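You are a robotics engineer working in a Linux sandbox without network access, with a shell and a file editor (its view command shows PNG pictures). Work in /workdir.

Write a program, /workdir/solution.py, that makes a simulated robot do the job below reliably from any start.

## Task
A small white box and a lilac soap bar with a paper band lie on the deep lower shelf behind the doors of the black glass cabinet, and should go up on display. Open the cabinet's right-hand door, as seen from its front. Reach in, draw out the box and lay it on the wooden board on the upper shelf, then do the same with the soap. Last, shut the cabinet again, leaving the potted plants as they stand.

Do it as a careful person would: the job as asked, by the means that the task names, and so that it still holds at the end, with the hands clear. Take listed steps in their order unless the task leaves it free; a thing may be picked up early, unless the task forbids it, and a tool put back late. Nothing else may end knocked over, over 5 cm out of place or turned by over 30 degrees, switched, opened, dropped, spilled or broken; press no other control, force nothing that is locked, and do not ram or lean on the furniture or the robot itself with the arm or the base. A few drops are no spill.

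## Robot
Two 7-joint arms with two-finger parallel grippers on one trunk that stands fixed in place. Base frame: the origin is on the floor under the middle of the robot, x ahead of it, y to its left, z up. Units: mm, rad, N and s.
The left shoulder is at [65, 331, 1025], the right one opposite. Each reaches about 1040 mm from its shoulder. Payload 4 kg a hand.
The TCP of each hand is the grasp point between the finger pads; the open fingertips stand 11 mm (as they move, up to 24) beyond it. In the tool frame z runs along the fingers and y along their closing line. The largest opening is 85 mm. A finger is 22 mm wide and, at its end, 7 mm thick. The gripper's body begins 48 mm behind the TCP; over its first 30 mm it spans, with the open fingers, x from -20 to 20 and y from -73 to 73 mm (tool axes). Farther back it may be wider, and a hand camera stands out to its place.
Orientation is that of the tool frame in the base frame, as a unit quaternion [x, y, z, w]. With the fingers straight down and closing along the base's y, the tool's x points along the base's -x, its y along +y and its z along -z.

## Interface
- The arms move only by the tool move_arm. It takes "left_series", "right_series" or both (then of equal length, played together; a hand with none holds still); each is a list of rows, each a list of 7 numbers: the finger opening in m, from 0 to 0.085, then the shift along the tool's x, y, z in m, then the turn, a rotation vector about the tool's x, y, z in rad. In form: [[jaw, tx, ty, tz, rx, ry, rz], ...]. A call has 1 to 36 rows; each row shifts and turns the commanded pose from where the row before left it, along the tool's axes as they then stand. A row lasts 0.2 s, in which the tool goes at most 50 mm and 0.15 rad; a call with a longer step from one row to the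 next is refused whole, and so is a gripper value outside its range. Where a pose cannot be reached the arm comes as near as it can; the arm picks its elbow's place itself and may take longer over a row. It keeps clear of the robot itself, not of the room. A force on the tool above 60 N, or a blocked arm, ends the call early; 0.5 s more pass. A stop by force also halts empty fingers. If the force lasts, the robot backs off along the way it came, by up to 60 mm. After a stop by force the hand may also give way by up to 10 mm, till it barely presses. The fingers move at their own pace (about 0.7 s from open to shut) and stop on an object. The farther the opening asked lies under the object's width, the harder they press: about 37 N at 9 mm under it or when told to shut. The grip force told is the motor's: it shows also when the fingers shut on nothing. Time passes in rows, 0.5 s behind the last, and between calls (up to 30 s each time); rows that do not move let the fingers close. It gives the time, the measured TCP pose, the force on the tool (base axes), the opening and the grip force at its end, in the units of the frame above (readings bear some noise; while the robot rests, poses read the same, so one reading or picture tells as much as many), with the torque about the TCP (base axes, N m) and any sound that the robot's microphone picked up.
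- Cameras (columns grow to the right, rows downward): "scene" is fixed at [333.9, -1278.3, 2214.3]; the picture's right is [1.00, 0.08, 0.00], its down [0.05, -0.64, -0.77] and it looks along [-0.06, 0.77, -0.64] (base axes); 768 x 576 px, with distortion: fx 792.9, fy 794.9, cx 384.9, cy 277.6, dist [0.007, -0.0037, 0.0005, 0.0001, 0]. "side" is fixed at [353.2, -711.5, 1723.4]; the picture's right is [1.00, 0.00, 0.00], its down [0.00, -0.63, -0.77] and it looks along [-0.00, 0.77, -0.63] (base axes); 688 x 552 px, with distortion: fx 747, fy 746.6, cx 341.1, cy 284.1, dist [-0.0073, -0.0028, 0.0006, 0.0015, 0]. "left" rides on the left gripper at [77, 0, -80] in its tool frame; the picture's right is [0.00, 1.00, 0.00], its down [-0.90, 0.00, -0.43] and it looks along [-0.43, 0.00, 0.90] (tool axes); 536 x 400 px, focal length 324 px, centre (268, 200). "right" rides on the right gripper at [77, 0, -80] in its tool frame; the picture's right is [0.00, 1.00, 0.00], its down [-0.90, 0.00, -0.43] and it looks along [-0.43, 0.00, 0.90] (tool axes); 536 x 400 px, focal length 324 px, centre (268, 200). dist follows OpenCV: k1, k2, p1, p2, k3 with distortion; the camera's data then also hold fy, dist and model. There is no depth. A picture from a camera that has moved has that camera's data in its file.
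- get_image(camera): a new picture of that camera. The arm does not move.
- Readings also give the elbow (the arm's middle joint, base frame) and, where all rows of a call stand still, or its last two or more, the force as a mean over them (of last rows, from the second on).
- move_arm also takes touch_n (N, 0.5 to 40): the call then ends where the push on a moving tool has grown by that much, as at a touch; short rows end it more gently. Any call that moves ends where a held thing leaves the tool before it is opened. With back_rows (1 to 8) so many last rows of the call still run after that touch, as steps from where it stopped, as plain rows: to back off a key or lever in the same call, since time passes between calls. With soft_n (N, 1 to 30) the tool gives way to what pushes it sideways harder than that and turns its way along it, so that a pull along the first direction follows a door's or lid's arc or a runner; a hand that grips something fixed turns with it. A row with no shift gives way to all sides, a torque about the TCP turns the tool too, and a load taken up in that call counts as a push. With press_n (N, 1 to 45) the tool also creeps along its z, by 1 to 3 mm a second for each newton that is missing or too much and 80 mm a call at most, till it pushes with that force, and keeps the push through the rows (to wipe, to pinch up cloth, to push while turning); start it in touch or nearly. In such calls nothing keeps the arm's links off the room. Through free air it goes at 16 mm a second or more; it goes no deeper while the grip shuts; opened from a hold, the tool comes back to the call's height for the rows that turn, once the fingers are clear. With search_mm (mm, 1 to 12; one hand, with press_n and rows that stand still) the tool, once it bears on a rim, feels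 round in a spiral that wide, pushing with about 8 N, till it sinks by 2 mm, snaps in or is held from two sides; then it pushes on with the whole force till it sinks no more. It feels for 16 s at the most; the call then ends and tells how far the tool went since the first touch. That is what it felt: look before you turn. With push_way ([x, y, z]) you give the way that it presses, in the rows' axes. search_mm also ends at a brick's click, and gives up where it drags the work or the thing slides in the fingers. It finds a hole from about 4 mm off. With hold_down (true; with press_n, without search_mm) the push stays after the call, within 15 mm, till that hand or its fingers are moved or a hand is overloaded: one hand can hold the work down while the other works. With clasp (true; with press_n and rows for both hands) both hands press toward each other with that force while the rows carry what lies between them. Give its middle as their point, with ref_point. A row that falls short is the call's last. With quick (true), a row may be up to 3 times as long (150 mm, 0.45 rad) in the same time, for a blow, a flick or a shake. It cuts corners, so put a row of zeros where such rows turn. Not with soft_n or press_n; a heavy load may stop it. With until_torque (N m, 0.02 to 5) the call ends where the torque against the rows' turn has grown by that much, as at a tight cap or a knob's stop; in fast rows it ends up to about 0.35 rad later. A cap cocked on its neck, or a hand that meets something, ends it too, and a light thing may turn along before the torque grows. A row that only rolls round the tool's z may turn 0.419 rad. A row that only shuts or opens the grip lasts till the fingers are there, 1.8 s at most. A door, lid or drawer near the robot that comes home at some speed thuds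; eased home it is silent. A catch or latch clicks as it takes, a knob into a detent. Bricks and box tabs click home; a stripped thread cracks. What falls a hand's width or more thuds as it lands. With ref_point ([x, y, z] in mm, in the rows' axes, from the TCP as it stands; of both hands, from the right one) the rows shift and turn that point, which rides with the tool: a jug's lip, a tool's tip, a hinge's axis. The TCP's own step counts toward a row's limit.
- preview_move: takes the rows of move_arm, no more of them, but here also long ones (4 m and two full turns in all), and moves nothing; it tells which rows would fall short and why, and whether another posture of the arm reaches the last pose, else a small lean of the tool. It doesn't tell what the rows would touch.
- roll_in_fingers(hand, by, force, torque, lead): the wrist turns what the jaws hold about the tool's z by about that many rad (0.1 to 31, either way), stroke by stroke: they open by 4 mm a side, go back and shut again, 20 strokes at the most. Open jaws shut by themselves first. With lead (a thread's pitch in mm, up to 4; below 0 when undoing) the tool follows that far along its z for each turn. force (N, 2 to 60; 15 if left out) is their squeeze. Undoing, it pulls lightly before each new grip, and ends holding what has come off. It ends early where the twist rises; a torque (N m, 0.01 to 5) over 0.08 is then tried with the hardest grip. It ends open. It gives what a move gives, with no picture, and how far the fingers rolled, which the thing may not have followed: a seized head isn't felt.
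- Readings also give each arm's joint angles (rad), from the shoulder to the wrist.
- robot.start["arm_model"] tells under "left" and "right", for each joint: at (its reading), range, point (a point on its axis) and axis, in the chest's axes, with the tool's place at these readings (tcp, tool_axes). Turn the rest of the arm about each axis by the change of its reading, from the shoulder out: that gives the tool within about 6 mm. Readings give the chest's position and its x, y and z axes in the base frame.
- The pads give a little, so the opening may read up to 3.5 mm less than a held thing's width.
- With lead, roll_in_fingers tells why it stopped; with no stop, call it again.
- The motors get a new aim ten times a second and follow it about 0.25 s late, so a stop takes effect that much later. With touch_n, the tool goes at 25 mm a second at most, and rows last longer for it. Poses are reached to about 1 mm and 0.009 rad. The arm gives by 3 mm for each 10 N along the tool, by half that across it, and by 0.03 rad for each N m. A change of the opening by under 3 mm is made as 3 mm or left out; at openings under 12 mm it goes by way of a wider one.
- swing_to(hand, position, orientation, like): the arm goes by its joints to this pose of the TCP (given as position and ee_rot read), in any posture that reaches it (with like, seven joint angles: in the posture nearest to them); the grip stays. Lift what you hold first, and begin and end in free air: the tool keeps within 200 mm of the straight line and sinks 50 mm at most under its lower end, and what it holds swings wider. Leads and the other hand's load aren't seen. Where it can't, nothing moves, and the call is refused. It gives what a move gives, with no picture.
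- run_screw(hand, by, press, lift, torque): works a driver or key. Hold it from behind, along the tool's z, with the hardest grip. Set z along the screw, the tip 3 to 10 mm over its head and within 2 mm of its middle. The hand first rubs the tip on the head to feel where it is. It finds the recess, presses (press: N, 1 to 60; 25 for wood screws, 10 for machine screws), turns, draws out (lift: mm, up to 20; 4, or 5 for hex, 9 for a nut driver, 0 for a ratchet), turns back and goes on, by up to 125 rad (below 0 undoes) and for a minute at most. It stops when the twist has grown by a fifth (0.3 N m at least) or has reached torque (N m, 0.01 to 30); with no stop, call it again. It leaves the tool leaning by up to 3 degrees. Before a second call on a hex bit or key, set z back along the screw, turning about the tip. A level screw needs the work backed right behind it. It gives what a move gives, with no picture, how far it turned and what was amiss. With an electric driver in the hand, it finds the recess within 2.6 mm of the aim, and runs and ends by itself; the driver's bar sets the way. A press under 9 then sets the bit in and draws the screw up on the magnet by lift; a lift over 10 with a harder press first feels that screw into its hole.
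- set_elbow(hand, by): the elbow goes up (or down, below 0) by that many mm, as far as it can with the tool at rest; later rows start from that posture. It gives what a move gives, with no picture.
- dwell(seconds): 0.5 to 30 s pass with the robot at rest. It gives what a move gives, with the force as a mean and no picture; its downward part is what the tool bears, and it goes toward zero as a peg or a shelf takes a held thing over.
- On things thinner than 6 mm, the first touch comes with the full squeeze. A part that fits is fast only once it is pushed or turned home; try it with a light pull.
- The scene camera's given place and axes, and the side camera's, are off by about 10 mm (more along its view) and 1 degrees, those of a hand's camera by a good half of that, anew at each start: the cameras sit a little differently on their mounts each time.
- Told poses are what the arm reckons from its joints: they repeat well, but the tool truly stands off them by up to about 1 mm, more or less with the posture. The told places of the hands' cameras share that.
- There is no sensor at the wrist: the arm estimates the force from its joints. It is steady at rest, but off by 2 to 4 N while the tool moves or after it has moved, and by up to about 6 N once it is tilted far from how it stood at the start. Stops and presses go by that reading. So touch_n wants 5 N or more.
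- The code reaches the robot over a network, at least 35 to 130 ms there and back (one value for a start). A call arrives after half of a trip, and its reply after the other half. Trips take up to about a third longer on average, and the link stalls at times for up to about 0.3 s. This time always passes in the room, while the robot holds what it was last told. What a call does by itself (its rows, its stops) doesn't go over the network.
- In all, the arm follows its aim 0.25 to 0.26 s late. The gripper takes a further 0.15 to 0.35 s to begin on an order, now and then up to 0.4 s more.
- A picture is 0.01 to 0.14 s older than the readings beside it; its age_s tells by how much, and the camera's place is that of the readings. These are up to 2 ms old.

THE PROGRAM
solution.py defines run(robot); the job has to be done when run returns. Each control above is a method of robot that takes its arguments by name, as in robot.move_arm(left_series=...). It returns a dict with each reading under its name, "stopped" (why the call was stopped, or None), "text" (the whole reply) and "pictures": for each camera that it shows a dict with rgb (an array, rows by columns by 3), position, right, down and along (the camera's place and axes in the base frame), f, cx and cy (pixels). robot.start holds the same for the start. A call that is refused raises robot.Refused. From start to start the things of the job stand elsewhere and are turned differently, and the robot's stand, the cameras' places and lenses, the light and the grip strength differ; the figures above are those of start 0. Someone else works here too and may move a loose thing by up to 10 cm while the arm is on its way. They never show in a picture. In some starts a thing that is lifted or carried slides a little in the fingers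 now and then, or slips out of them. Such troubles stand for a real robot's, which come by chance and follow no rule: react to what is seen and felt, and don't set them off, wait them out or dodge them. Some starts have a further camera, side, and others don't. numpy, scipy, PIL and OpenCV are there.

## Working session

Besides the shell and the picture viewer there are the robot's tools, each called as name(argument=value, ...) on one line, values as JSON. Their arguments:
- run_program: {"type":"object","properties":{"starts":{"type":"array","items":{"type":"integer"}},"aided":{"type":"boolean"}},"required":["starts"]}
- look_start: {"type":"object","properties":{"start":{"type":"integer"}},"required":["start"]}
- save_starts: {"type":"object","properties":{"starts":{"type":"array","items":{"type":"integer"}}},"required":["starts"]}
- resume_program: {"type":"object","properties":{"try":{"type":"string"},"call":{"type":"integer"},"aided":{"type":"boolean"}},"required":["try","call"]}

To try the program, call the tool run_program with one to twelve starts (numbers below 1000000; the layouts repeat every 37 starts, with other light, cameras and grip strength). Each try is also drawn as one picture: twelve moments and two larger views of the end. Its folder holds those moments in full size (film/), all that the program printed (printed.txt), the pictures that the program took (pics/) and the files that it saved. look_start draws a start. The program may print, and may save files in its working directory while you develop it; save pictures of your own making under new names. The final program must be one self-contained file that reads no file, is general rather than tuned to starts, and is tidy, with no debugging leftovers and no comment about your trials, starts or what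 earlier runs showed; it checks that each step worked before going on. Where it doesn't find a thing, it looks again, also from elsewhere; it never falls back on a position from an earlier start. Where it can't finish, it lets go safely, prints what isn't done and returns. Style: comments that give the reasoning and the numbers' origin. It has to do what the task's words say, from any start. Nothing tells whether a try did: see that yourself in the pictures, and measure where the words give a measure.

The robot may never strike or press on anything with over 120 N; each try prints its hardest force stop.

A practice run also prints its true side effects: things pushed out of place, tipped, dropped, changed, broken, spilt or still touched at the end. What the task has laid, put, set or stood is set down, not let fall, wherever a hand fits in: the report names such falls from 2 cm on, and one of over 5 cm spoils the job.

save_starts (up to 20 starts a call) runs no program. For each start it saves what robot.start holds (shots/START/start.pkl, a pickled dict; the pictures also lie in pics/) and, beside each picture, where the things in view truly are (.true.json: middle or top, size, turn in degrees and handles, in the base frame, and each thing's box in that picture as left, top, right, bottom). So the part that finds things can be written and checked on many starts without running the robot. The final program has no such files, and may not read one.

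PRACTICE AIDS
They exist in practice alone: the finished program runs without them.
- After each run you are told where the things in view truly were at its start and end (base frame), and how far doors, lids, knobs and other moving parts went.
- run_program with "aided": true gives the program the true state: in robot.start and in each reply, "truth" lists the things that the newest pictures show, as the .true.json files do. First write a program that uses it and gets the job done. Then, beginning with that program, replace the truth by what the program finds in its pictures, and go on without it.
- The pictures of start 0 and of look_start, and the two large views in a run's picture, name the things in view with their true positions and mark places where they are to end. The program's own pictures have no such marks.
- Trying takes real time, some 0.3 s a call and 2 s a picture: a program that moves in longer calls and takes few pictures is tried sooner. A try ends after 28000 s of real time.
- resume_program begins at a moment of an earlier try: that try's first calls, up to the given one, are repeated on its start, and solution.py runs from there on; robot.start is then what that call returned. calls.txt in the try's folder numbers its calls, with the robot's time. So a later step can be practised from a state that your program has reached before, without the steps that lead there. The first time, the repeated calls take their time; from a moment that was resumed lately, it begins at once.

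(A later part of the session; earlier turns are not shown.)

```bash
cd /workdir && ls && cat build.py && cat t_fake.py && cat devjob.py && cat allfake.sh && wc -l p*_*.py
```

```text
__pycache__
allfake.sh
build.py
cabm.py
data.py
dev.py
devdrop.py
devjob.py
devtip.py
exp.py
fake.py
feas.py
feas2.py
final.py
fitpol.py
fitpol2.py
head.txt
kin.py
kin0.py
lay.py
log.pkl
looks.py
mont.py
moved.sh
old
ortho.py
p1_kin.py
p2_world.py
p3_plan.py
p4_body.py
p5_sight.py
p6_door.py
p7_things.py
p8_shelf.py
pics
replay.py
runs
shots
show.py
solution.py
start0
t_cab.py
t_door.py
t_fake.py
t_map.py
t_moved.py
t_pad.py
t_plan.py
t_things.py
tab.py
tab.txt
tmp
v1.py
v2.py
v3.py
v4.py
viz.py
"""Joins the modules into final.py, without the lines marked #DEV."""
import re,glob
out=open('head.txt').read()
for f in sorted(glob.glob('p[1-8]_*.py')):
    lines=[l for l in open(f).read().split('\n') if not l.endswith('#DEV') and not re.match(r'(from|import) ',l)]
    out+='\n\n'+'\n'.join(lines).strip('\n')+'\n'
out=re.sub(r'\n{4,}','\n\n\n',out);out=re.sub(r'\n\n\n(    +\S)',r'\n\n\1',out)
open('final.py','w').write(out);print(out.count('\n'),'lines')
import sys,fake,time,io,contextlib,traceback
ks=[int(k) for k in sys.argv[1:] if k!='-v'] or range(37)
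for k in ks:
    r=fake.Fake(k);t=time.time();buf=io.StringIO();c=None
    try:
        with contextlib.redirect_stdout(sys.stdout if '-v' in sys.argv else buf): c=fake.run(r,fake.FakeJob)
        res=' / '.join(l[:40] for l in buf.getvalue().split('\n') if l.startswith(('Given','Not done'))) or 'ok'
    except Exception: res=' | '.join(l.strip() for l in traceback.format_exc().split('\n')[-5:] if l.strip(' ^~'))[-200:]
    o=buf.getvalue();open(f'tmp/fake{k}.txt','w').write(o)
    print(k,res,'sim %.0f'%r.now['t'],'cpu %.0f'%(time.time()-t),c and c.kinds,c and c.floor,c and (c.cabinet.from_base(c.pose('right')[0])-fake.HANDLE).round(),flush=True)
"""Practice wrapper: logs; the truth (if given) is only compared, never used."""
import pickle,time
import p8_shelf
from p8_shelf import *
from dev import true_cab,things_of
np.set_printoptions(suppress=True,linewidth=200,precision=1)
class Tap:
    def __init__(s,robot): s.r=robot;s.last=None;s.start=robot.start;s.Refused=robot.Refused
    def __getattr__(s,n): return getattr(s.r,n)
    def get_image(s,camera):
        s.last=s.r.get_image(camera=camera);return s.last
class DevJob(Job):
    jobs=[]
    def __init__(s,robot):
        super().__init__(Tap(robot));s.shots=[];s.notes=[];DevJob.jobs.append(s)
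        s.true_cab=true_cab(things_of(robot.start['truth'])) if 'truth' in robot.start else None
    def place_cabinet(s,*a,**k):
        t=super().place_cabinet(*a,**k)
        if s.true_cab: print('   handle err',s.true_cab.from_base(s.cabinet.to_base(HANDLE))-HANDLE,'%.2f'%np.degrees(s.cabinet.yaw-s.true_cab.yaw))
        return t
    def view(s,camera,picture=None):
        v=super().view(camera,picture)
        if picture is None:
            r=s.robot.last
            s.shots.append(dict(tag='view',hand=camera,pic=r['pictures'][camera],truth=things_of(r.get('truth')),pose=s.pose(camera),width=s.width(camera),eye=(v.eye,v.axes),
              held=s.held and (s.held.thing.name,s.held.middle,s.held.skew),door=s.door,cab=s.cabinet and (*s.cabinet.origin[:2],s.cabinet.yaw),q={h:s.joints(h) for h in s.arms},known={t.name:(t.centre,t.yaw,t.size) for t in s.things}))
        return v
    def note(s,thing,best,sure): s.notes.append((thing,best,sure))
    def look(s,hand):
        s.notes=[];super().look(hand);sh=s.shots[-1];sh['tag']='look';sh['after']={t.name:(t.centre,t.yaw,t.size) for t in s.things};out=[]
        T={t['name'].split()[-1]:t for t in sh['truth'] or []}
        for th,b,sure in s.notes:
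            if not sure: continue
            o='%s %s %.0f o%.0f f%.2f'%(th.name,th.centre.round().astype(int),np.degrees(th.yaw),b.odds,b.found)+(' slope %s'%np.degrees(th.slope[:2]).round() if th.slope.any() else '')+' SIDE'*(th.looks is th.on_side)
            if th.name in T: o+=' err %s %.0f'%((s.cabinet.to_base(th.centre)-T[th.name]['centre'])@s.cabinet.rot,np.degrees(wrap(th.yaw+s.cabinet.yaw-np.radians(T[th.name]['yaw']),np.pi)))
            out.append(o)
        print('    #%d'%(len(s.shots)-1),' | '.join(out))
def run(robot,kind=None):
    import sys
    out=sys.stdout;sys.stdout=f=open('dev.txt','w')
    try: p8_shelf.run(robot,kind or DevJob)
    finally:
        sys.stdout=out;f.close();c=DevJob.jobs[-1]
        print(''.join(l for l in open('dev.txt') if l.startswith(('Given','Not done','Done','DROP','STOPPED')) and 'as much as was asked' not in l),end='')
        pickle.dump(c.log,open('log.pkl','wb'));pickle.dump(c.shots,open('shots.pkl','wb'))
export OMP_NUM_THREADS=1
timeout 570 python3 t_fake.py $(seq 0 2 36) > tmp/fa.txt 2>&1 & timeout 570 python3 t_fake.py $(seq 1 2 36) > tmp/fb.txt 2>&1; wait; cat tmp/fa.txt tmp/fb.txt | sort -n | cut -c1-250
   224 p1_kin.py
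   148 p2_world.py
   147 p3_plan.py
   205 p4_body.py
   414 p5_sight.py
   255 p6_door.py
   217 p7_things.py
   532 p8_shelf.py
  2142 total
```

```bash
cd /workdir && cat head.txt p1_kin.py p2_world.py
```

```text
"""Put the box and the soap on display in the glass cabinet.

The right hand opens the right-hand door by its handle. The hand that reaches the shelves better then draws out the box and
lays it on the board, and after it the soap. Last, the right hand shuts the door.

The doorway is only 336 mm wide and the shelves are 300 mm apart, so the hand has to go in nearly level, and a thing that
lies askew can't be gripped as it lies: it is first slid round with the fingertips. Arm and hand are checked against a
model of the cabinet before each move, as the robot doesn't keep clear of the room by itself.

The program knows the shapes of the furniture and of the things. Where they stand is taken from pictures every time: once
more just before each touch, and again after it. Lengths are in mm and angles in rad.
"""
from collections import namedtuple

import cv2
import numpy as np
from scipy.spatial.transform import Rotation
import numpy as np
from scipy.spatial.transform import Rotation

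# ---- Geometry and the arm --------------------------------------------------------------------------------------------


def unit(v):
    v = np.asarray(v, float)
    return v / np.linalg.norm(v, axis=-1, keepdims=True)


def turn(rotvec):
    return Rotation.from_rotvec(rotvec).as_matrix()


def about_z(angle):
    c, s = np.cos(angle), np.sin(angle)
    return np.array([[c, -s, 0.0], [s, c, 0.0], [0.0, 0.0, 1.0]])


def axes_along(z, x):
    """A frame (columns x, y, z) along z, with its x toward the given one."""
    z = unit(z)
    x = unit(np.asarray(x, float) - z * np.dot(x, z))
    return np.stack([x, np.cross(z, x), z], axis=1)


def aimed(heading, pitch, up=1.0):
    """Tool frames with a level closing line; the camera rides above (up = 1) or below (up = -1) the fingers."""
    heading, pitch, up = np.broadcast_arrays(heading, pitch, up)
    z = np.stack([np.cos(heading) * np.cos(pitch), np.sin(heading) * np.cos(pitch), -np.sin(pitch)], axis=-1)
    y = np.stack([np.sin(heading), -np.cos(heading), 0.0 * heading], axis=-1) * up[..., None]
    return np.stack([np.cross(y, z), y, z], axis=-1)


def level(heading):
    """Level unit vectors with these headings."""
    return np.stack([np.cos(heading), np.sin(heading), 0.0 * heading], axis=-1)


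def straight(start, end, step=20.0):
    """Tool poses from one pose (left out) to another, or to several, at most step mm or step / 400 rad apart."""
    rotvec = Rotation.from_matrix(start[1].T @ end[1]).as_rotvec()
    length = max(np.linalg.norm(end[0] - start[0], axis=-1).max(), 400 * np.linalg.norm(rotvec, axis=-1).max())
    count = int(length / step) + 1
    share = np.arange(1, count + 1)[:, None] / count
    turns = share * rotvec[..., None, :]
    axes = start[1] @ turn(turns.reshape(-1, 3)).reshape(turns.shape + (3,))
    return start[0] + share * (end[0] - start[0])[..., None, :], axes


def wrap(angle, period=2 * np.pi):
    return (angle + period / 2) % period - period / 2


# Balls (x, y, z, radius) in the tool frame that cover the gripper's body, the camera at its given place and the
# fittings behind it, and the wrist up to its middle. They are sized on pictures of the robot.
HAND_BALLS = [(0, 0, -128, 42), (0, 0, -100, 41), (0, 18, -72, 28), (0, -18, -72, 28),
              (77, 0, -80, 24), (52, 0, -100, 14), (-45, 0, -95, 26), (-45, 0, -115, 22),
              (55, 22, -162, 22), (55, -22, -162, 22), (72, 28, -162, 18), (72, -28, -162, 18), (72, 0, -162, 18)]
WRIST_BALLS = [(0, 0, -169, 42), (0, 0, -203, 41), (0, 0, -237, 43), (0, 0, -271, 45), (0, 0, -309.5, 54)]


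def tip_reach(opening):
    """How far the fingertips stand beyond the TCP. They swing on links 57 mm long, from 11 mm (open) to 24 mm (shut)."""
    return np.sqrt(57.0 ** 2 - (opening / 2 - 6.5) ** 2) - 33.2


def finger_points(opening):
    """Points (..., n, 3) on the edges of the last 40 mm of both fingers, in the tool frame."""
    # A finger is 22 mm wide, 7 mm thick at its end and thicker farther back.
    x, side, outer, back = (a.ravel() for a in np.meshgrid([-11, 11], [-1, 1], [0, 1], np.arange(0, 41, 5.0)))
    opening = np.asarray(opening, float)[..., None]
    y = side * (opening / 2 + outer * (7 + 0.3 * np.maximum(back - 6, 0)))
    return np.stack([x + 0 * y, y, tip_reach(opening) - back], axis=-1)


def finger_balls(opening):
    """Balls that cover the fingers and their links, seven on each side."""
    half, reach = opening / 2, tip_reach(opening)
    balls = []
    for side in (-1, 1):
        for x in (-6, 6):
            balls.append((x, side * (half + 3.5), reach - 5, 6))
            balls.append((x, side * (half + 3.5), reach - 16, 7))
        balls.append((0, side * (half + 9), reach - 32, 15))
        balls.append((0, side * (half + 14), reach - 52, 20))
        balls.append((0, side * (half * 0.5 + 32), -66, 22))
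    return balls


class Arm:
    """The kinematics of one arm, for many postures at a time, and balls that cover its links."""

    def __init__(self, start, hand):
        model = start["arm_model"][hand]
        points, axes = np.array(model["point"], float), unit(model["axis"])
        tcp, tool = np.array(model["tcp"], float), np.array(model["tool_axes"], float).T
        # Undo the start's joint angles: the arm then stands straight up, where its links are easy to describe.
        for i in range(7):
            back = turn(-axes[i] * model["at"][i])
            points[i + 1:] = (points[i + 1:] - points[i]) @ back.T + points[i]
            axes[i + 1:] = axes[i + 1:] @ back.T
            tcp, tool = back @ (tcp - points[i]) + points[i], back @ tool
        chest = np.array(start["chest position"], float)
        self.hand, self.points, self.axes = hand, points + chest, axes
        self.tcp, self.tool = tcp + chest, Rotation.from_matrix(tool).as_matrix()
        # Close to a joint's limit the robot shifts its elbow by itself; "easy" postures stay 0.27 rad off the limits,
        # where it follows a path as computed here.
        self.low, self.high = (np.array(model["range"]) + [0.05, -0.05]).T
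        self.easy_low, self.easy_high = self.low + 0.22, self.high - 0.22
        self.skew = np.array([np.cross(np.eye(3), a) for a in axes])
        self.shoulder = np.r_[self.points[0, :2], self.points[1, 2]]
        self.wrist_back = np.linalg.norm(self.tcp - self.points[5])
        p, up = self.points, np.array([0.0, 0.0, 1.0])
        side = np.array([0.0, np.sign(p[2, 1] - p[1, 1]), 0.0])
        # (link, centre, radius) from the shoulder out, sized on pictures of the robot; the long links bulge to one
        # side.
        balls = [(0, p[0] - up * d, 52) for d in (120, 70, 20)]
        balls += [(1, p[0] + up * d, 50) for d in (30, 80)]
        for link, joint, radius, half in ((2, 1, 50, 24), (3, 3, 50, 26), (5, 5, 40, 16)):
            balls += [(link, p[joint] + side * s * half, radius) for s in (-1, 1)]
        balls += [(2 + (d >= 0), p[2] + up * d + side * abs(d) / 7, 52) for d in (-155, -105, -55, 0, 55, 105, 155)]
        balls += [(4, p[4] + up * d - side * s, r) for d, s, r in
                  ((-155, 18, 51), (-110, 11, 49), (-70, 5, 46), (-35, 0, 42), (0, 0, 40), (35, 0, 42), (68, 0, 44))]
        balls += [(6, p[5] + up * d, r) for d, r in ((38, 45), (72, 43), (106, 41), (140, 42))]
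        self.ball_link = np.array([b[0] for b in balls])
        self.ball_at = np.array([b[1] for b in balls])
        self.ball_radius = np.array([b[2] for b in balls], float)

    def links(self, q):
        """Turn and shift of the links 0..7 against the stretched arm, for joint angles q (n, 7)."""
        q = np.atleast_2d(q)
        rot, shift = np.empty((len(q), 8, 3, 3)), np.empty((len(q), 8, 3))
        rot[:, 0], shift[:, 0] = np.eye(3), 0.0
        sin, cos = np.sin(q)[:, :, None, None], np.cos(q)[:, :, None, None]
        steps = np.eye(3) + sin * self.skew + (1 - cos) * (self.skew @ self.skew)
        for i in range(7):
            rot[:, i + 1] = rot[:, i] @ steps[:, i]
            shift[:, i + 1] = shift[:, i] + (rot[:, i] - rot[:, i + 1]) @ self.points[i]
        return rot, shift

    def pose(self, q):
        rot, shift = self.links(q)
        position, axes = rot[:, 7] @ self.tcp + shift[:, 7], rot[:, 7] @ self.tool
        return (position, axes) if np.ndim(q) > 1 else (position[0], axes[0])

    def jacobian(self, q):
        """Tool position, tool axes and their change with the joints. A rad of the tool counts as 300 mm."""
        rot, shift = self.links(q)
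        position, tool = rot[:, 7] @ self.tcp + shift[:, 7], rot[:, 7] @ self.tool
        axes = np.einsum("nkij,kj->nki", rot[:, :7], self.axes)
        points = np.einsum("nkij,kj->nki", rot[:, :7], self.points) + shift[:, :7]
        rows = np.concatenate([np.cross(axes, position[:, None] - points), 300 * axes], axis=2)
        return position, tool, rows.transpose(0, 2, 1)

    def easy(self, q):
        return np.all((q > self.easy_low) & (q < self.easy_high), axis=-1)

    def elbow(self, q):
        rot, shift = self.links(q)
        return rot[:, 3] @ self.points[3] + shift[:, 3]

    def refine(self, q, position, axes, rounds=5):
        """The postures nearest to q for tool poses (damped least squares, as the robot moves), and which reach them."""
        q = np.array(np.atleast_2d(q), float)
        for i in range(rounds + 1):
            at, tool, jac = self.jacobian(q)
            wanted = np.broadcast_to(axes, tool.shape)
            miss = np.concatenate([position - at, 150 * np.cross(tool, wanted, axis=1).sum(axis=2)], axis=1)
            if i == rounds or np.abs(miss).max() < 0.1:
                break
            step = jac.transpose(0, 2, 1) @ np.linalg.solve(jac @ jac.transpose(0, 2, 1) + 9 * np.eye(6), miss[:, :, None])
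            q += np.clip(step[:, :, 0], -0.3, 0.3)
        good = (np.linalg.norm(miss, axis=1) < 0.5) & (np.einsum("nij,nij->n", tool, wanted) > 2.9)
        return q, good & np.all((q >= self.low) & (q <= self.high), axis=1)

    def track(self, q, positions, axes):
        """Postures (n, steps, 7) that arms starting at q (n, 7) take along tool poses, and whether they follow."""
        path, follows = [], []
        for k in range(positions.shape[-2]):
            q, good = self.refine(q, positions[..., k, :], axes[..., k, :, :], 3)
            path.append(q)
            follows.append(good)
        return np.stack(path, axis=1), np.stack(follows, axis=1)

    def postures(self, position, axes, count=36):
        """All postures (n, 7) for a tool pose: the elbow goes round the shoulder-wrist line in count steps."""
        upper, fore = self.points[3, 2] - self.points[1, 2], self.points[5, 2] - self.points[3, 2]
        line = position - axes[:, 2] * self.wrist_back - self.shoulder
        span = np.linalg.norm(line)
        bend = (span ** 2 - upper ** 2 - fore ** 2) / (2 * upper * fore)
        if not np.cos(self.high[3]) < bend < np.cos(0.2):
            return np.empty((0, 7))
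        bend, line = np.arccos(bend), line / span
        lean = np.arctan2(fore * np.sin(bend), upper + fore * np.cos(bend))
        ring = axes_along(line, [0.01, 0.0, 1.0])
        swivel = np.arange(count)[:, None] * 2 * np.pi / count
        out = np.cos(swivel) * ring[:, 0] + np.sin(swivel) * ring[:, 1]
        z = np.cos(lean) * line + np.sin(lean) * out
        x = np.sin(lean) * line - np.cos(lean) * out
        upper_rot = np.stack([x, np.cross(z, x), z], axis=2)
        wrist_rot = (upper_rot @ turn([0, bend, 0])).transpose(0, 2, 1) @ axes @ self.tool.T

        # Shoulder and wrist are ball joints; each reaches a turn in two ways.
        def euler(m, flip):
            return np.stack([np.arctan2(flip * m[:, 1, 2], flip * m[:, 0, 2]), flip * np.arccos(np.clip(m[:, 2, 2], -1, 1)),
                             np.arctan2(flip * m[:, 2, 1], -flip * m[:, 2, 0])], axis=1)

        q = np.concatenate([np.c_[euler(upper_rot, a), np.full(count, bend), euler(wrist_rot, b)]
                            for a in (1, -1) for b in (1, -1)]) * np.sign(self.axes.sum(axis=1))
        q = q[np.all((q > self.low - 0.05) & (q < self.high + 0.05), axis=1)]
        if not len(q):
            return q
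        q, good = self.refine(q, position, axes)
        return q[good]

    def balls(self, q, hand_balls):
        """Centres (n, balls, 3) and radii of the balls on arm and hand."""
        rot, shift = self.links(q)
        arm = np.einsum("nkij,kj->nki", rot[:, self.ball_link], self.ball_at) + shift[:, self.ball_link]
        local = hand_balls[:, :3] @ self.tool.T + self.tcp
        hand = local @ rot[:, 7].transpose(0, 2, 1) + shift[:, 7, None]
        return np.concatenate([arm, hand], axis=1), np.r_[self.ball_radius, hand_balls[:, 3]]
from p1_kin import *

# ---- The furniture, and the room that it leaves ----------------------------------------------------------------------

# The cabinet's frame has its origin on the floor under the right door's pivot, u into the cabinet, v to the left and z
# up. The furniture's dimensions are measured on pictures of it. Solids are boxes (low corner, high corner).
# These are the tops of the two shelves and of the board, and the middle of the handle's bar.
LOWER, UPPER, BOARD_TOP = 743.0, 1049.0, 1063.0
HANDLE = np.array([-30.0, 324.0, 1058.0])

STAND = np.array([
    [(3, -28, 710), (420, 700, 743)],  # lower shelf
    [(3, -28, 0), (420, 700, 325)],  # bottom tray
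    *([(8, 336 - half, 0), (32, 336 + half, 448 - 0.26 * half)] for half in range(56, 337, 56)),  # the bent rod before the tray
    [(3, -28, 0), (38, 2, 743)],  # legs
    [(3, 670, 0), (38, 700, 743)],
    [(0, 420, 415), (10, 655, 715)],  # price sign
], float)
CASE = np.array([
    [(3, -28, 743), (420, 0, 1423)],  # right wall
    [(400, -28, 743), (420, 700, 1423)],  # back wall
    [(-2, -30, 1351), (425, 702, 1423)],  # roof
    [(44, 0, 1041), (400, 672, 1049)],  # glass shelf
    [(52, 60, 1031), (84, 672, 1049)],  # the lamp under it
    [(-4, 336, 743), (15, 700, 1351)],  # left door
    [(-36, 342, 995), (0, 354, 1121)],  # its handle
    [(3, 672, 743), (420, 700, 1423)],  # left wall
    [(60, 410, 743), (400, 700, 870)],  # plants behind the left door, below
    [(140, 290, 1049), (400, 700, 1170)],  # plants on the glass shelf
    [(60, 400, 1049), (140, 700, 1170)],
], float)
# One plant stands right beside the doorway on the lower shelf. Till it is seen, the whole strip where it may stand is
# barred; after that only the plant itself, whose leaves span 80 mm.
POT_ZONE = np.array([[(75, 295, 743), (240, 410, 850)]], float)
POT = np.array([[(-40, -22, 743), (40, 22, 850)], [(-22, -40, 743), (22, 40, 850)]], float)
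# The walls, the table, the chair and the other furniture round the cabinet.
ROOM = np.array([
    [(-2000, 900, 0), (500, 1200, 2500)],
    [(10, 785, 0), (500, 1200, 2500)],
    [(-2000, 500, 0), (-790, 1000, 1100)],
    [(-260, -520, 0), (130, -140, 830)],
    [(-620, 700, 1560), (-360, 1000, 2500)],
    [(-2000, -900, 0), (-980, 500, 2500)],
], float)
# The big plant on the roof: its crown, the leaves that hang out over the doors, and its pot.
MONSTERA = np.array([
    [(-400, 100, 1690), (400, 700, 2200)],
    [(-170, 210, 1490), (60, 390, 1690)],
    [(0, 100, 1423), (400, 560, 1690)],
], float)
# The right door and its handle, in the door's own frame, which is the cabinet's turned about the pivot.
DOOR = np.array([[(-4, 0, 743), (15, 336, 1351)]], float)
NEAR_HANDLE = np.array([[(-36, 318, 995), (0, 330, 1121)]], float)
# The robot's own stand, column and head, in the base frame.
TRUNK = np.array([
    [(-92, -452, 685), (172, 452, 741)],
    [(-100, -100, 0), (100, 100, 700)],
    [(-85, -35, 740), (-15, 35, 1500)],
    [(-100, -110, 1460), (75, 110, 1640)],
], float)


class Frame:
    """A frame on the floor, turned by yaw against the base frame."""

    def __init__(self, x, y, yaw):
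        self.origin, self.yaw, self.rot = np.array([x, y, 0.0]), yaw, about_z(yaw)

    def to_base(self, points):
        return np.asarray(points, float) @ self.rot.T + self.origin

    def from_base(self, points):
        return (np.asarray(points, float) - self.origin) @ self.rot

    def turned(self, angle, at=(0.0, 0.0, 0.0)):
        return Frame(*self.to_base(at)[:2], self.yaw + angle)


def box_distance(points, boxes):
    """Distance of points (..., 3) from the nearest of the boxes, below zero inside."""
    points, boxes = points.astype(np.float32), boxes.astype(np.float32)
    middle, half = boxes.mean(axis=1), (boxes[:, 1] - boxes[:, 0]) / 2
    outside, inside, shape = 0.0, -np.inf, (-1,) + (1,) * (points.ndim - 1)
    for k in range(3):
        gap = np.abs(points[..., k] - middle[:, k].reshape(shape)) - half[:, k].reshape(shape)
        outside, inside = outside + np.maximum(gap, 0) ** 2, np.maximum(inside, gap)
    return (np.sqrt(outside) + np.minimum(inside, 0)).min(axis=0)


def block_distance(points, centre, yaw, size):
    """Distance of points (..., n, 3) from level blocks (...), below zero inside."""
    x, y, z = np.moveaxis(points - centre[..., None, :], -1, 0)
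    cos, sin = np.cos(yaw)[..., None], np.sin(yaw)[..., None]
    gaps = np.abs([cos * x + sin * y, cos * y - sin * x, z]) - size.reshape((3,) + (1,) * x.ndim) / 2
    return (np.linalg.norm(np.maximum(gaps, 0), axis=0) + np.minimum(gaps.max(axis=0), 0)).min(axis=-1)


def outline(centre, yaw, size):
    """Points (..., 16, 3) round level blocks, at half height."""
    ring = np.array([(x, y) for x in range(-2, 3) for y in range(-2, 3) if 2 in (abs(x), abs(y))]) * size[:2] / 4
    return centre[..., None, :] + ring[:, :1] * level(yaw)[..., None, :] + ring[:, 1:] * level(yaw + np.pi / 2)[..., None, :]


def ball_distance(a, radius_a, b, radius_b):
    """The least gap between two sets of balls."""
    squared = (a * a).sum(-1)[..., :, None] + (b * b).sum(-1)[..., None, :] - 2 * a @ np.swapaxes(b, -1, -2)
    return (np.sqrt(np.maximum(squared, 0)) - radius_a[:, None] - radius_b).min(axis=(-1, -2))


class Space:
    """The room that one arm has, with everything else standing still.

    Solids are (frame, boxes). Those given as touchable count for all but the fingers and their load."""

    def __init__(self, arm, solids, other_balls, opening=85.0, load=(), touchable=()):
        self.arm, self.solids, self.other, self.touchable = arm, solids, other_balls, touchable
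        self.hand = np.array(HAND_BALLS + finger_balls(opening) + list(load), float)
        self.body_count = len(arm.ball_link) + len(HAND_BALLS)
        links = np.r_[arm.ball_link, np.full(len(self.hand), 7)]
        # Wrist and hand ("far") can meet the same arm's shoulder and upper arm ("near").
        self.moving, self.far, self.near = links >= 2, links >= 5, links <= 2
        self.near[np.flatnonzero(links == 3)[2:4]] = True

    def bar_way(self, q, ahead, now):
        """Something unknown has stopped the arm at q on its way to ahead: fence off what lies just before it there."""
        (at, next_at, now_at), radius = self.arm.balls(np.array([q, ahead, now]), self.hand)
        fence = at + unit(next_at - at + 1e-9) * (radius[:, None] + 4)
        outside = np.all(np.linalg.norm(fence[:, None] - np.r_[at, now_at], axis=2) > np.r_[radius, radius + 3], axis=1)
        fence = fence[outside & (np.linalg.norm(next_at - at, axis=1) > 2)]
        self.other = np.vstack([self.other[0], fence]), np.r_[self.other[1], np.zeros(len(fence))]

    def clearance(self, q):
        """The least gap between the arm and anything else, for postures (..., 7)."""
        q = np.atleast_2d(q)
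        if q.ndim > 2 or not len(q):
            return self.clearance(q.reshape(-1, 7)).reshape(q.shape[:-1]) if q.size else np.empty(q.shape[:-1])
        if len(q) > 400:
            return np.concatenate([self.clearance(q[i:i + 400]) for i in range(0, len(q), 400)])
        at, radius = self.arm.balls(q, self.hand)
        moving, size = at[:, self.moving], radius[self.moving]
        room = (box_distance(moving, TRUNK) - size).min(axis=1)
        for frame, boxes in self.solids:
            room = np.minimum(room, (box_distance(frame.from_base(moving), boxes) - size).min(axis=1))
        for frame, boxes in self.touchable:
            body = slice(5, self.body_count)
            room = np.minimum(room, (box_distance(frame.from_base(at[:, body]), boxes) - radius[body]).min(axis=1))
        room = np.minimum(room, ball_distance(moving, size, *self.other))
        return np.minimum(room, ball_distance(at[:, self.far], radius[self.far], at[:, self.near], radius[self.near]))
```

```bash
cd /workdir && cat p3_plan.py p4_body.py
```

```text
from p2_world import *

# ---- Paths through free air ------------------------------------------------------------------------------------------

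# How far (mm) the arm's outer parts go, roughly, for one rad of each joint.
LEVER = np.array([600.0, 700.0, 450.0, 550.0, 300.0, 330.0, 200.0])
# What an extra call of set_elbow costs, as mm of way: it takes some seconds.
ELBOW_CALL = 700.0


def sweep(a, b):
    """The way between postures, in mm."""
    return np.linalg.norm((b - a) * LEVER, axis=-1)


def sweeps(a, b):
    """The ways from each of the postures a to each of b."""
    a, b = a * LEVER, b * LEVER
    return np.sqrt(np.maximum((a * a).sum(1)[:, None] + (b * b).sum(1) - 2 * a @ b.T, 0))


def room_asked(q, ends, ends_room, margin):
    """A path keeps its margin, but for a funnel round an end that has less."""
    way = sweeps(q, ends)
    least = ends_room - 3.0
    return np.minimum(margin, np.maximum(least + 0.06 * way, np.minimum(least + 0.15 * way, 3.0)).min(axis=1))


class Tree:
    """Postures, each reached from its parent by moving the tool or by moving the elbow alone."""

    def __init__(self, roots, costs):
        self.q, self.cost = np.array(roots), np.array(costs, float)
        self.parent, self.by_elbow = np.full(len(roots), -1), np.zeros(len(roots), bool)

    def add(self, node, line, by_elbow):
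        count = len(self.q)
        length = np.cumsum(sweep(np.vstack([self.q[node], line[:-1]]), line))
        self.cost = np.r_[self.cost, self.cost[node] + length + ELBOW_CALL * (by_elbow and not self.by_elbow[node])]
        self.q, self.by_elbow = np.vstack([self.q, line]), np.r_[self.by_elbow, np.full(len(line), by_elbow)]
        self.parent = np.r_[self.parent, node, count + np.arange(len(line) - 1)]
        return len(self.q) - 1

    def branch(self, node):
        nodes = [node]
        while self.parent[nodes[-1]] >= 0:
            nodes.append(self.parent[nodes[-1]])
        return nodes


class Search:
    """Two random trees that grow toward each other, from the start and from the goals.

    Rows only command the tool, and the arm answers with the least motion of its joints; set_elbow does the rest. So a
    branch is made of just these two kinds of step, and the robot's elbow then goes where it was checked."""

    def __init__(self, space, start, goals, margin, rng, costs=None, loose=False):
        self.space, self.arm, self.margin, self.rng = space, space.arm, margin, rng
        self.trees = Tree([start], [0.0]), Tree(goals, np.zeros(len(goals)) if costs is None else costs)
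        self.ends = np.vstack([start, goals])
        self.ends_room = space.clearance(self.ends)
        self.low, self.high = (self.arm.low, self.arm.high) if loose else (self.arm.easy_low, self.arm.easy_high)
        # Near a singular posture the arm whips round, so the Jacobian's weakest direction has to stay above 30 mm a
        # rad.
        self.weakest = min(12.0 if loose else 30.0, 0.8 * np.linalg.svd(self.arm.jacobian(start)[2][0])[1][5])

    def grow(self, tree, nodes, aims, by_elbow, steps):
        """Grow branches from nodes toward aims, in steps of 26 mm: under the margin, so that nothing is stepped over.

        Gives their last nodes, and which of them have come as near as this kind of step can bring them."""
        nodes, alive = np.array(nodes), np.arange(len(nodes))
        arrived, lines, q = np.zeros(len(nodes), bool), [[] for _ in nodes], tree.q[nodes]
        for _ in range(0, steps, 6):
            if not len(alive):
                break
            block, sound, moving = [q], [], []
            for _ in range(6):
                _, strength, ways = np.linalg.svd(self.arm.jacobian(q)[2])
                gap = aims[alive] - q
                idle = ways[:, 6] * (ways[:, 6] * gap).sum(axis=1, keepdims=True)
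                step = idle if by_elbow else gap - idle
                size = sweep(0, step)
                q = q + step * np.minimum(1, 26 / (size[:, None] + 1e-9))
                easy = ((q > self.low) | (step > 0)) & ((q < self.high) | (step < 0))
                block.append(q)
                sound.append(easy.all(axis=1) & (strength[:, 5] > self.weakest))
                moving.append(size > 5)
            block, sound, moving = np.stack(block, axis=1), np.stack(sound, axis=1), np.stack(moving, axis=1)
            if by_elbow:
                moves = np.diff(self.arm.elbow(block.reshape(-1, 7)).reshape(len(alive), 7, 3), axis=1)
                # set_elbow is told a height, so the elbow has to rise or sink as it swings.
                sound &= np.abs(moves[..., 2]) > 0.22 * np.linalg.norm(moves, axis=2)
            good = np.logical_and.accumulate(sound & moving, axis=1)
            if good.any():
                states = block[:, 1:][good]
                good[good] = self.space.clearance(states) >= room_asked(states, self.ends, self.ends_room, self.margin)
            for k, count in enumerate(np.logical_and.accumulate(good, axis=1).sum(axis=1)):
                lines[alive[k]].extend(block[k, 1:count + 1])
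                arrived[alive[k]] = count < 6 and not moving[k, count]
            alive, q = alive[good.all(axis=1)], q[good.all(axis=1)]
        for k, line in enumerate(lines):
            if len(line) > by_elbow:
                nodes[k] = tree.add(nodes[k], np.array(line), by_elbow)
        return nodes, arrived

    def join(self, side, nodes, targets):
        """Head for the other tree's targets by tool, elbow and tool again. Gives (cost, node, node) for each meeting."""
        tree, other = self.trees[side], self.trees[1 - side]
        joins = []
        for by_elbow in (False, True, False):
            nodes, arrived = self.grow(tree, nodes, other.q[targets], by_elbow, 150)
            gaps = sweeps(tree.q[nodes], other.q) if len(nodes) else np.empty((0, 1))
            met = gaps.min(axis=1) < 35
            for node, gap in zip(nodes[met], gaps[met]):
                pair = node, int(np.argmin(gap))
                joins.append((tree.cost[pair[0]] + other.cost[pair[1]],) + (pair[::-1] if side else pair))
            nodes, targets = nodes[arrived & ~met], targets[arrived & ~met]
        return joins

    def run(self, rounds):
        """The cheapest path found, as postures and whether each is reached by the elbow; or None."""
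        first, goals = self.trees[0].q[0], self.trees[1]
        distance = sweep(goals.q, first) + goals.cost
        near = np.argsort(distance * self.rng.uniform(1, 1.4, len(distance)))[:20]
        joins = self.join(0, np.zeros(len(near), int), near)
        for i in range(rounds):
            # The longer the search, the longer a detour is put up with.
            if joins and min(joins)[0] < (1.2 + 0.02 * i) * distance.min() + 20 * i + 100:
                break
            side = i % 2
            tree, other = self.trees[side], self.trees[1 - side]
            scatter = self.rng.normal(size=(24, 7)) * self.rng.uniform(40, 300, (24, 1)) / LEVER
            aims = tree.q[self.rng.integers(len(tree.q), size=24)] + scatter
            aims[::4] = self.rng.uniform(self.low, self.high, (6, 7))
            aims = np.clip(aims, self.low, self.high)
            nodes = np.argmin(sweeps(aims, tree.q) + 0.3 * tree.cost, axis=1)
            nodes = np.r_[self.grow(tree, nodes[:18], aims[:18], False, 18)[0],
                          self.grow(tree, nodes[18:], aims[18:], True, 18)[0]]
            ways = sweeps(tree.q[nodes], other.q) + self.rng.uniform(0.1, 0.9, (24, 1)) * other.cost
            joins += self.join(side, nodes, np.argmin(ways, axis=1))
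        self.rounds = i  #DEV
        if not joins:
            return None
        (ahead, behind), (_, a, b) = self.trees, min(joins)
        self.cost = _  #DEV
        a, b = ahead.branch(a)[::-1], behind.branch(b)
        return np.vstack([ahead.q[a], behind.q[b]]), np.r_[ahead.by_elbow[a], False, behind.by_elbow[b[:-1]]]
from p3_plan import *

# ---- Moving the robot ------------------------------------------------------------------------------------------------


class Stuck(Exception):
    """A step can't be done."""


class Dropped(Exception):
    """The held thing has left the fingers."""


def thinned(count, most):
    """At most so many numbers below count: the first ones all, the later ones ever more sparsely."""
    return np.unique(np.geomspace(1, count, most).astype(int) - 1) if count else np.zeros(0, int)


class Body:
    """The robot's newest readings, and moves that are checked as they go."""

    def __init__(self, robot):
        self.robot, self.now, self.rng = robot, robot.start, np.random.default_rng(1)
        self.arms = {hand: Arm(robot.start, hand) for hand in ("left", "right")}
        self.jaw = {hand: float(min(85.0, self.width(hand))) for hand in self.arms}
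        # Rows add to the commanded pose, not to the measured one, so that is kept as the aim.
        self.aim = {hand: self.pose(hand) for hand in self.arms}
        self.held, self.stops = None, 0
        self.log = []  #DEV

    def joints(self, hand):
        return np.array(self.now[hand + "_joint angles"], float)

    def pose(self, hand):
        return np.array(self.now[hand + "_position"], float), Rotation.from_quat(self.now[hand + "_ee_rot"]).as_matrix()

    def force(self, hand):
        return np.array(self.now[hand + "_ft_force"], float)

    def width(self, hand):
        return self.now[hand + "_width"]

    def squeeze(self, hand):
        return self.now[hand + "_grasp_force"]

    def balls(self, hand, q=None):
        q = self.joints(hand) if q is None else q
        at, radius = self.arms[hand].balls(q, np.array(HAND_BALLS + finger_balls(self.jaw[hand]), float))
        return at.reshape(-1, 3), np.tile(radius, len(at))

    def send(self, hand, positions, axes, loaded=False, **options):
        """One call through tool poses; tells why it was stopped, or None.

        A loaded tool is meant to give way; any other that ends off its aim has fallen short, and the aim is set to it."""
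        at, tool = self.aim[hand]
        at, tool = np.vstack([at, positions]), np.concatenate([[tool], axes])
        shifts = np.einsum("nji,nj->ni", tool[:-1], np.diff(at, axis=0)) / 1000
        turns = Rotation.from_matrix(tool[:-1].transpose(0, 2, 1) @ tool[1:]).as_rotvec()
        rows = np.c_[np.full(len(shifts), self.jaw[hand] / 1000), shifts, turns]
        before = self.joints(hand)  #DEV
        self.now = self.robot.move_arm(**{hand + "_series": rows.tolist()}, **options)
        self.log.append((hand, before, positions, axes, self.joints(hand), self.now["stopped"], self.pose(hand)))  #DEV
        if self.now["stopped"]: print("STOPPED", self.now["stopped"], self.force(hand))  #DEV
        here, turned = self.pose(hand)
        astray = np.linalg.norm(here - at[-1]) > 2.0 or Rotation.from_matrix(turned.T @ tool[-1]).magnitude() > 0.015
        self.aim[hand] = (here, turned) if self.now["stopped"] or astray and not loaded else (at[-1], tool[-1])
        if self.held and hand == self.held.hand and not self.holds(hand, self.held.width):
            raise Dropped
        return self.now["stopped"]

    def holds(self, hand, width):
        """Fingers that have lost a thing go slack or shut. The pads give by up to 3.5 mm; a skew thing reads wider."""
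        return self.squeeze(hand) > 3 and width - 4 < self.width(hand) < width + 8

    def glide(self, hand, positions, axes, step=20.0, **options):
        """Straight lines through tool poses, step mm in a row."""
        poses = [self.aim[hand]] + list(zip(positions, axes))
        at, tool = map(np.concatenate, zip(*(straight(a, b, step) for a, b in zip(poses, poses[1:]))))
        for i in range(0, len(at), 36):
            if self.send(hand, at[i:i + 36], tool[i:i + 36], **options):
                break
        return self.now["stopped"]

    def shift(self, hand, by, step=20.0, **options):
        return self.glide(hand, [self.aim[hand][0] + by], [self.aim[hand][1]], step, **options)

    def grip(self, hand, opening):
        self.jaw[hand] = float(opening)
        self.now = self.robot.move_arm(**{hand + "_series": [[self.jaw[hand] / 1000] + [0.0] * 6]})
        return self.width(hand)

    def paced(self, space, line):
        """Postures, one for each row, along a line of postures: slow in tight places and round corners."""
        at, tool = space.arm.pose(line)
        steps = np.diff(line, axis=0)
        turns = Rotation.from_matrix(tool[:-1].transpose(0, 2, 1) @ tool[1:]).magnitude()
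        ways = unit(steps * LEVER + 1e-9)
        corners = np.arccos(np.clip((ways[1:] * ways[:-1]).sum(axis=1), -1, 1))
        # A row may go 50 mm and 0.15 rad; about 0.8 of that at the most leaves some slack. The arm lags its aim and so
        # cuts corners, by less where rows are short.
        rows = np.max([np.linalg.norm(np.diff(at, axis=0), axis=1) / np.clip(space.clearance(line[1:]) + 8, 20, 42),
                       turns / 0.115, np.abs(steps).max(axis=1) / 0.14], axis=0)
        rows = np.r_[0, np.cumsum(rows + 0.4 * (np.r_[corners, 0] + np.r_[0, corners]))]
        marks = np.linspace(0, rows[-1], int(rows[-1]) + 2)[1:]
        return np.stack([np.interp(marks, rows, line[:, i]) for i in range(7)], axis=1)

    def back_off(self, space, line):
        """After a stop on a line of postures: go back by three rows, and keep later paths off the spot."""
        arm = space.arm
        self.stops += 1
        if self.stops > 6:
            raise Stuck("the arms keep being stopped")
        row = int(np.argmin(sweep(line, self.joints(arm.hand))))
        self.glide(arm.hand, *arm.pose(line[row::-1][:4]), 30)
        space.bar_way(line[row], line[min(row + 2, len(line) - 1)], self.joints(arm.hand))

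    def follow(self, space, path, by_elbow):
        """Go along a planned path; False where the arm has left it by 60 mm of joint way, or was stopped."""
        arm, hand = space.arm, space.arm.hand
        for part in np.split(np.arange(1, len(path)), np.flatnonzero(np.diff(by_elbow[1:])) + 1):
            if by_elbow[part[0]]:
                rise = arm.elbow(path[part[-1]])[0, 2] - arm.elbow(self.joints(hand))[0, 2]
                # set_elbow ends within 5 mm of the height asked; half of that is added.
                self.now = self.robot.set_elbow(hand=hand, by=float(rise + 2.5 * np.sign(rise)))
                print("   elbow %.0f miss %.0f" % (rise, sweep(self.joints(hand), path[part[-1]])))  #DEV
                if sweep(self.joints(hand), path[part[-1]]) > 60:
                    return False
                continue
            rows = self.paced(space, path[part[0] - 1:part[-1] + 1])
            while len(rows):
                # Near a joint's limit the elbow may stray, so it is checked more often there.
                count = 24 if arm.easy(np.vstack([self.joints(hand), rows[:24]])).all() else 5
                line = np.vstack([self.joints(hand), rows[:count]])
                if self.glide(hand, *arm.pose(line[1:]), 49):
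                    self.back_off(space, line)
                    return False
                if sweep(self.joints(hand), rows[:count][-1]) > 60:
                    print("   rows", len(rows[:count]), "miss %.0f" % sweep(self.joints(hand), rows[:count][-1]), (self.joints(hand) - rows[:count][-1]).round(2), self.joints(hand).round(2))  #DEV
                    return False
                rows = rows[count:]
        return True

    def search(self, space, goals, costs, margin):
        """A path to one of the goals. Where none has the whole margin, a longer search settles for less."""
        free = space.clearance(goals) > -3
        if not free.any():
            return None
        goals, costs = goals[free], None if costs is None else costs[free]
        for share, rounds, loose in ((1.0, 100, False), (0.7, 150, False), (0.7, 300, False), (0.5, 600, True)):
            search = Search(space, self.joints(space.arm.hand), goals, margin * share, self.rng, costs, loose)
            plan = search.run(rounds)
            if plan:
                print("  path", space.arm.hand, "share", share, "rounds", search.rounds, "cost %.0f" % search.cost, "t %.1f" % self.now["t"])  #DEV
                return plan
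            print("  no path", space.arm.hand, "share", share, "goals", len(goals), "ends", search.ends_room[:6].round())  #DEV
        return None

    def travel(self, space, goals, costs=None, margin=30.0):
        """Bring an arm to one of the postures; gives its number, or None where no way is found."""
        for _ in range(8):
            plan = self.search(space, goals, costs, margin)
            if plan is None:
                break
            if self.follow(space, *plan):
                return int(np.argmin(sweep(goals, plan[0][-1])))
        return None

    def able(self, space, q, positions, axes, room):
        """Which postures q (n, 7) can go through the tool poses, off their joint limits and with so much room."""
        if not len(q):
            return np.zeros(0, bool)
        path, follows = space.arm.track(q, positions, axes)
        good = (follows & space.arm.easy(path)).all(axis=1)
        good[good] = (space.clearance(path[good]) >= room).all(axis=1)
        return good

    def entries(self, space, positions, axes, room):
        """Postures at the first of the tool poses from which the arm can go through the rest."""
        q = space.arm.postures(positions[0], axes[0], 48)
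        return q[self.able(space, q, positions, axes, room)]

    def reach(self, space, positions, axes, work=None, room=8.0, margin=22.0):
        """Bring the tool to the beginning of one of several strokes (n, poses), the earlier in the list the better.

        The stroke itself has to leave so much room in the work space. Gives its number, or None. A straight line is taken
        where it will do."""
        if not len(positions):
            return None
        arm, hand, work = space.arm, space.arm.hand, work or space
        here = self.joints(hand)
        ways_in = straight(arm.pose(here), (positions[:, 0], axes[:, 0]), 12)
        lines, follows = arm.track(np.tile(here, (len(positions), 1)), *ways_in)
        direct = (follows & arm.easy(lines)).all(axis=1) & self.able(work, lines[:, -1], positions, axes, room)
        for k in np.flatnonzero(direct):
            line = np.vstack([here, lines[k]])
            rooms = space.clearance(line)
            if np.all(rooms >= room_asked(line, line[[0, -1]], rooms[[0, -1]], 0.7 * margin)):
                if self.follow(space, line, np.zeros(len(line), bool)):
                    return k
                break
        tried = thinned(len(positions), 24)
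        goals = [self.entries(work, positions[k], axes[k], room) for k in tried]
        rank = np.repeat(np.arange(len(goals)), [len(q) for q in goals])
        k = self.travel(space, np.concatenate(goals), 300.0 * rank / len(goals), margin)
        return None if k is None else tried[rank[k]]
```

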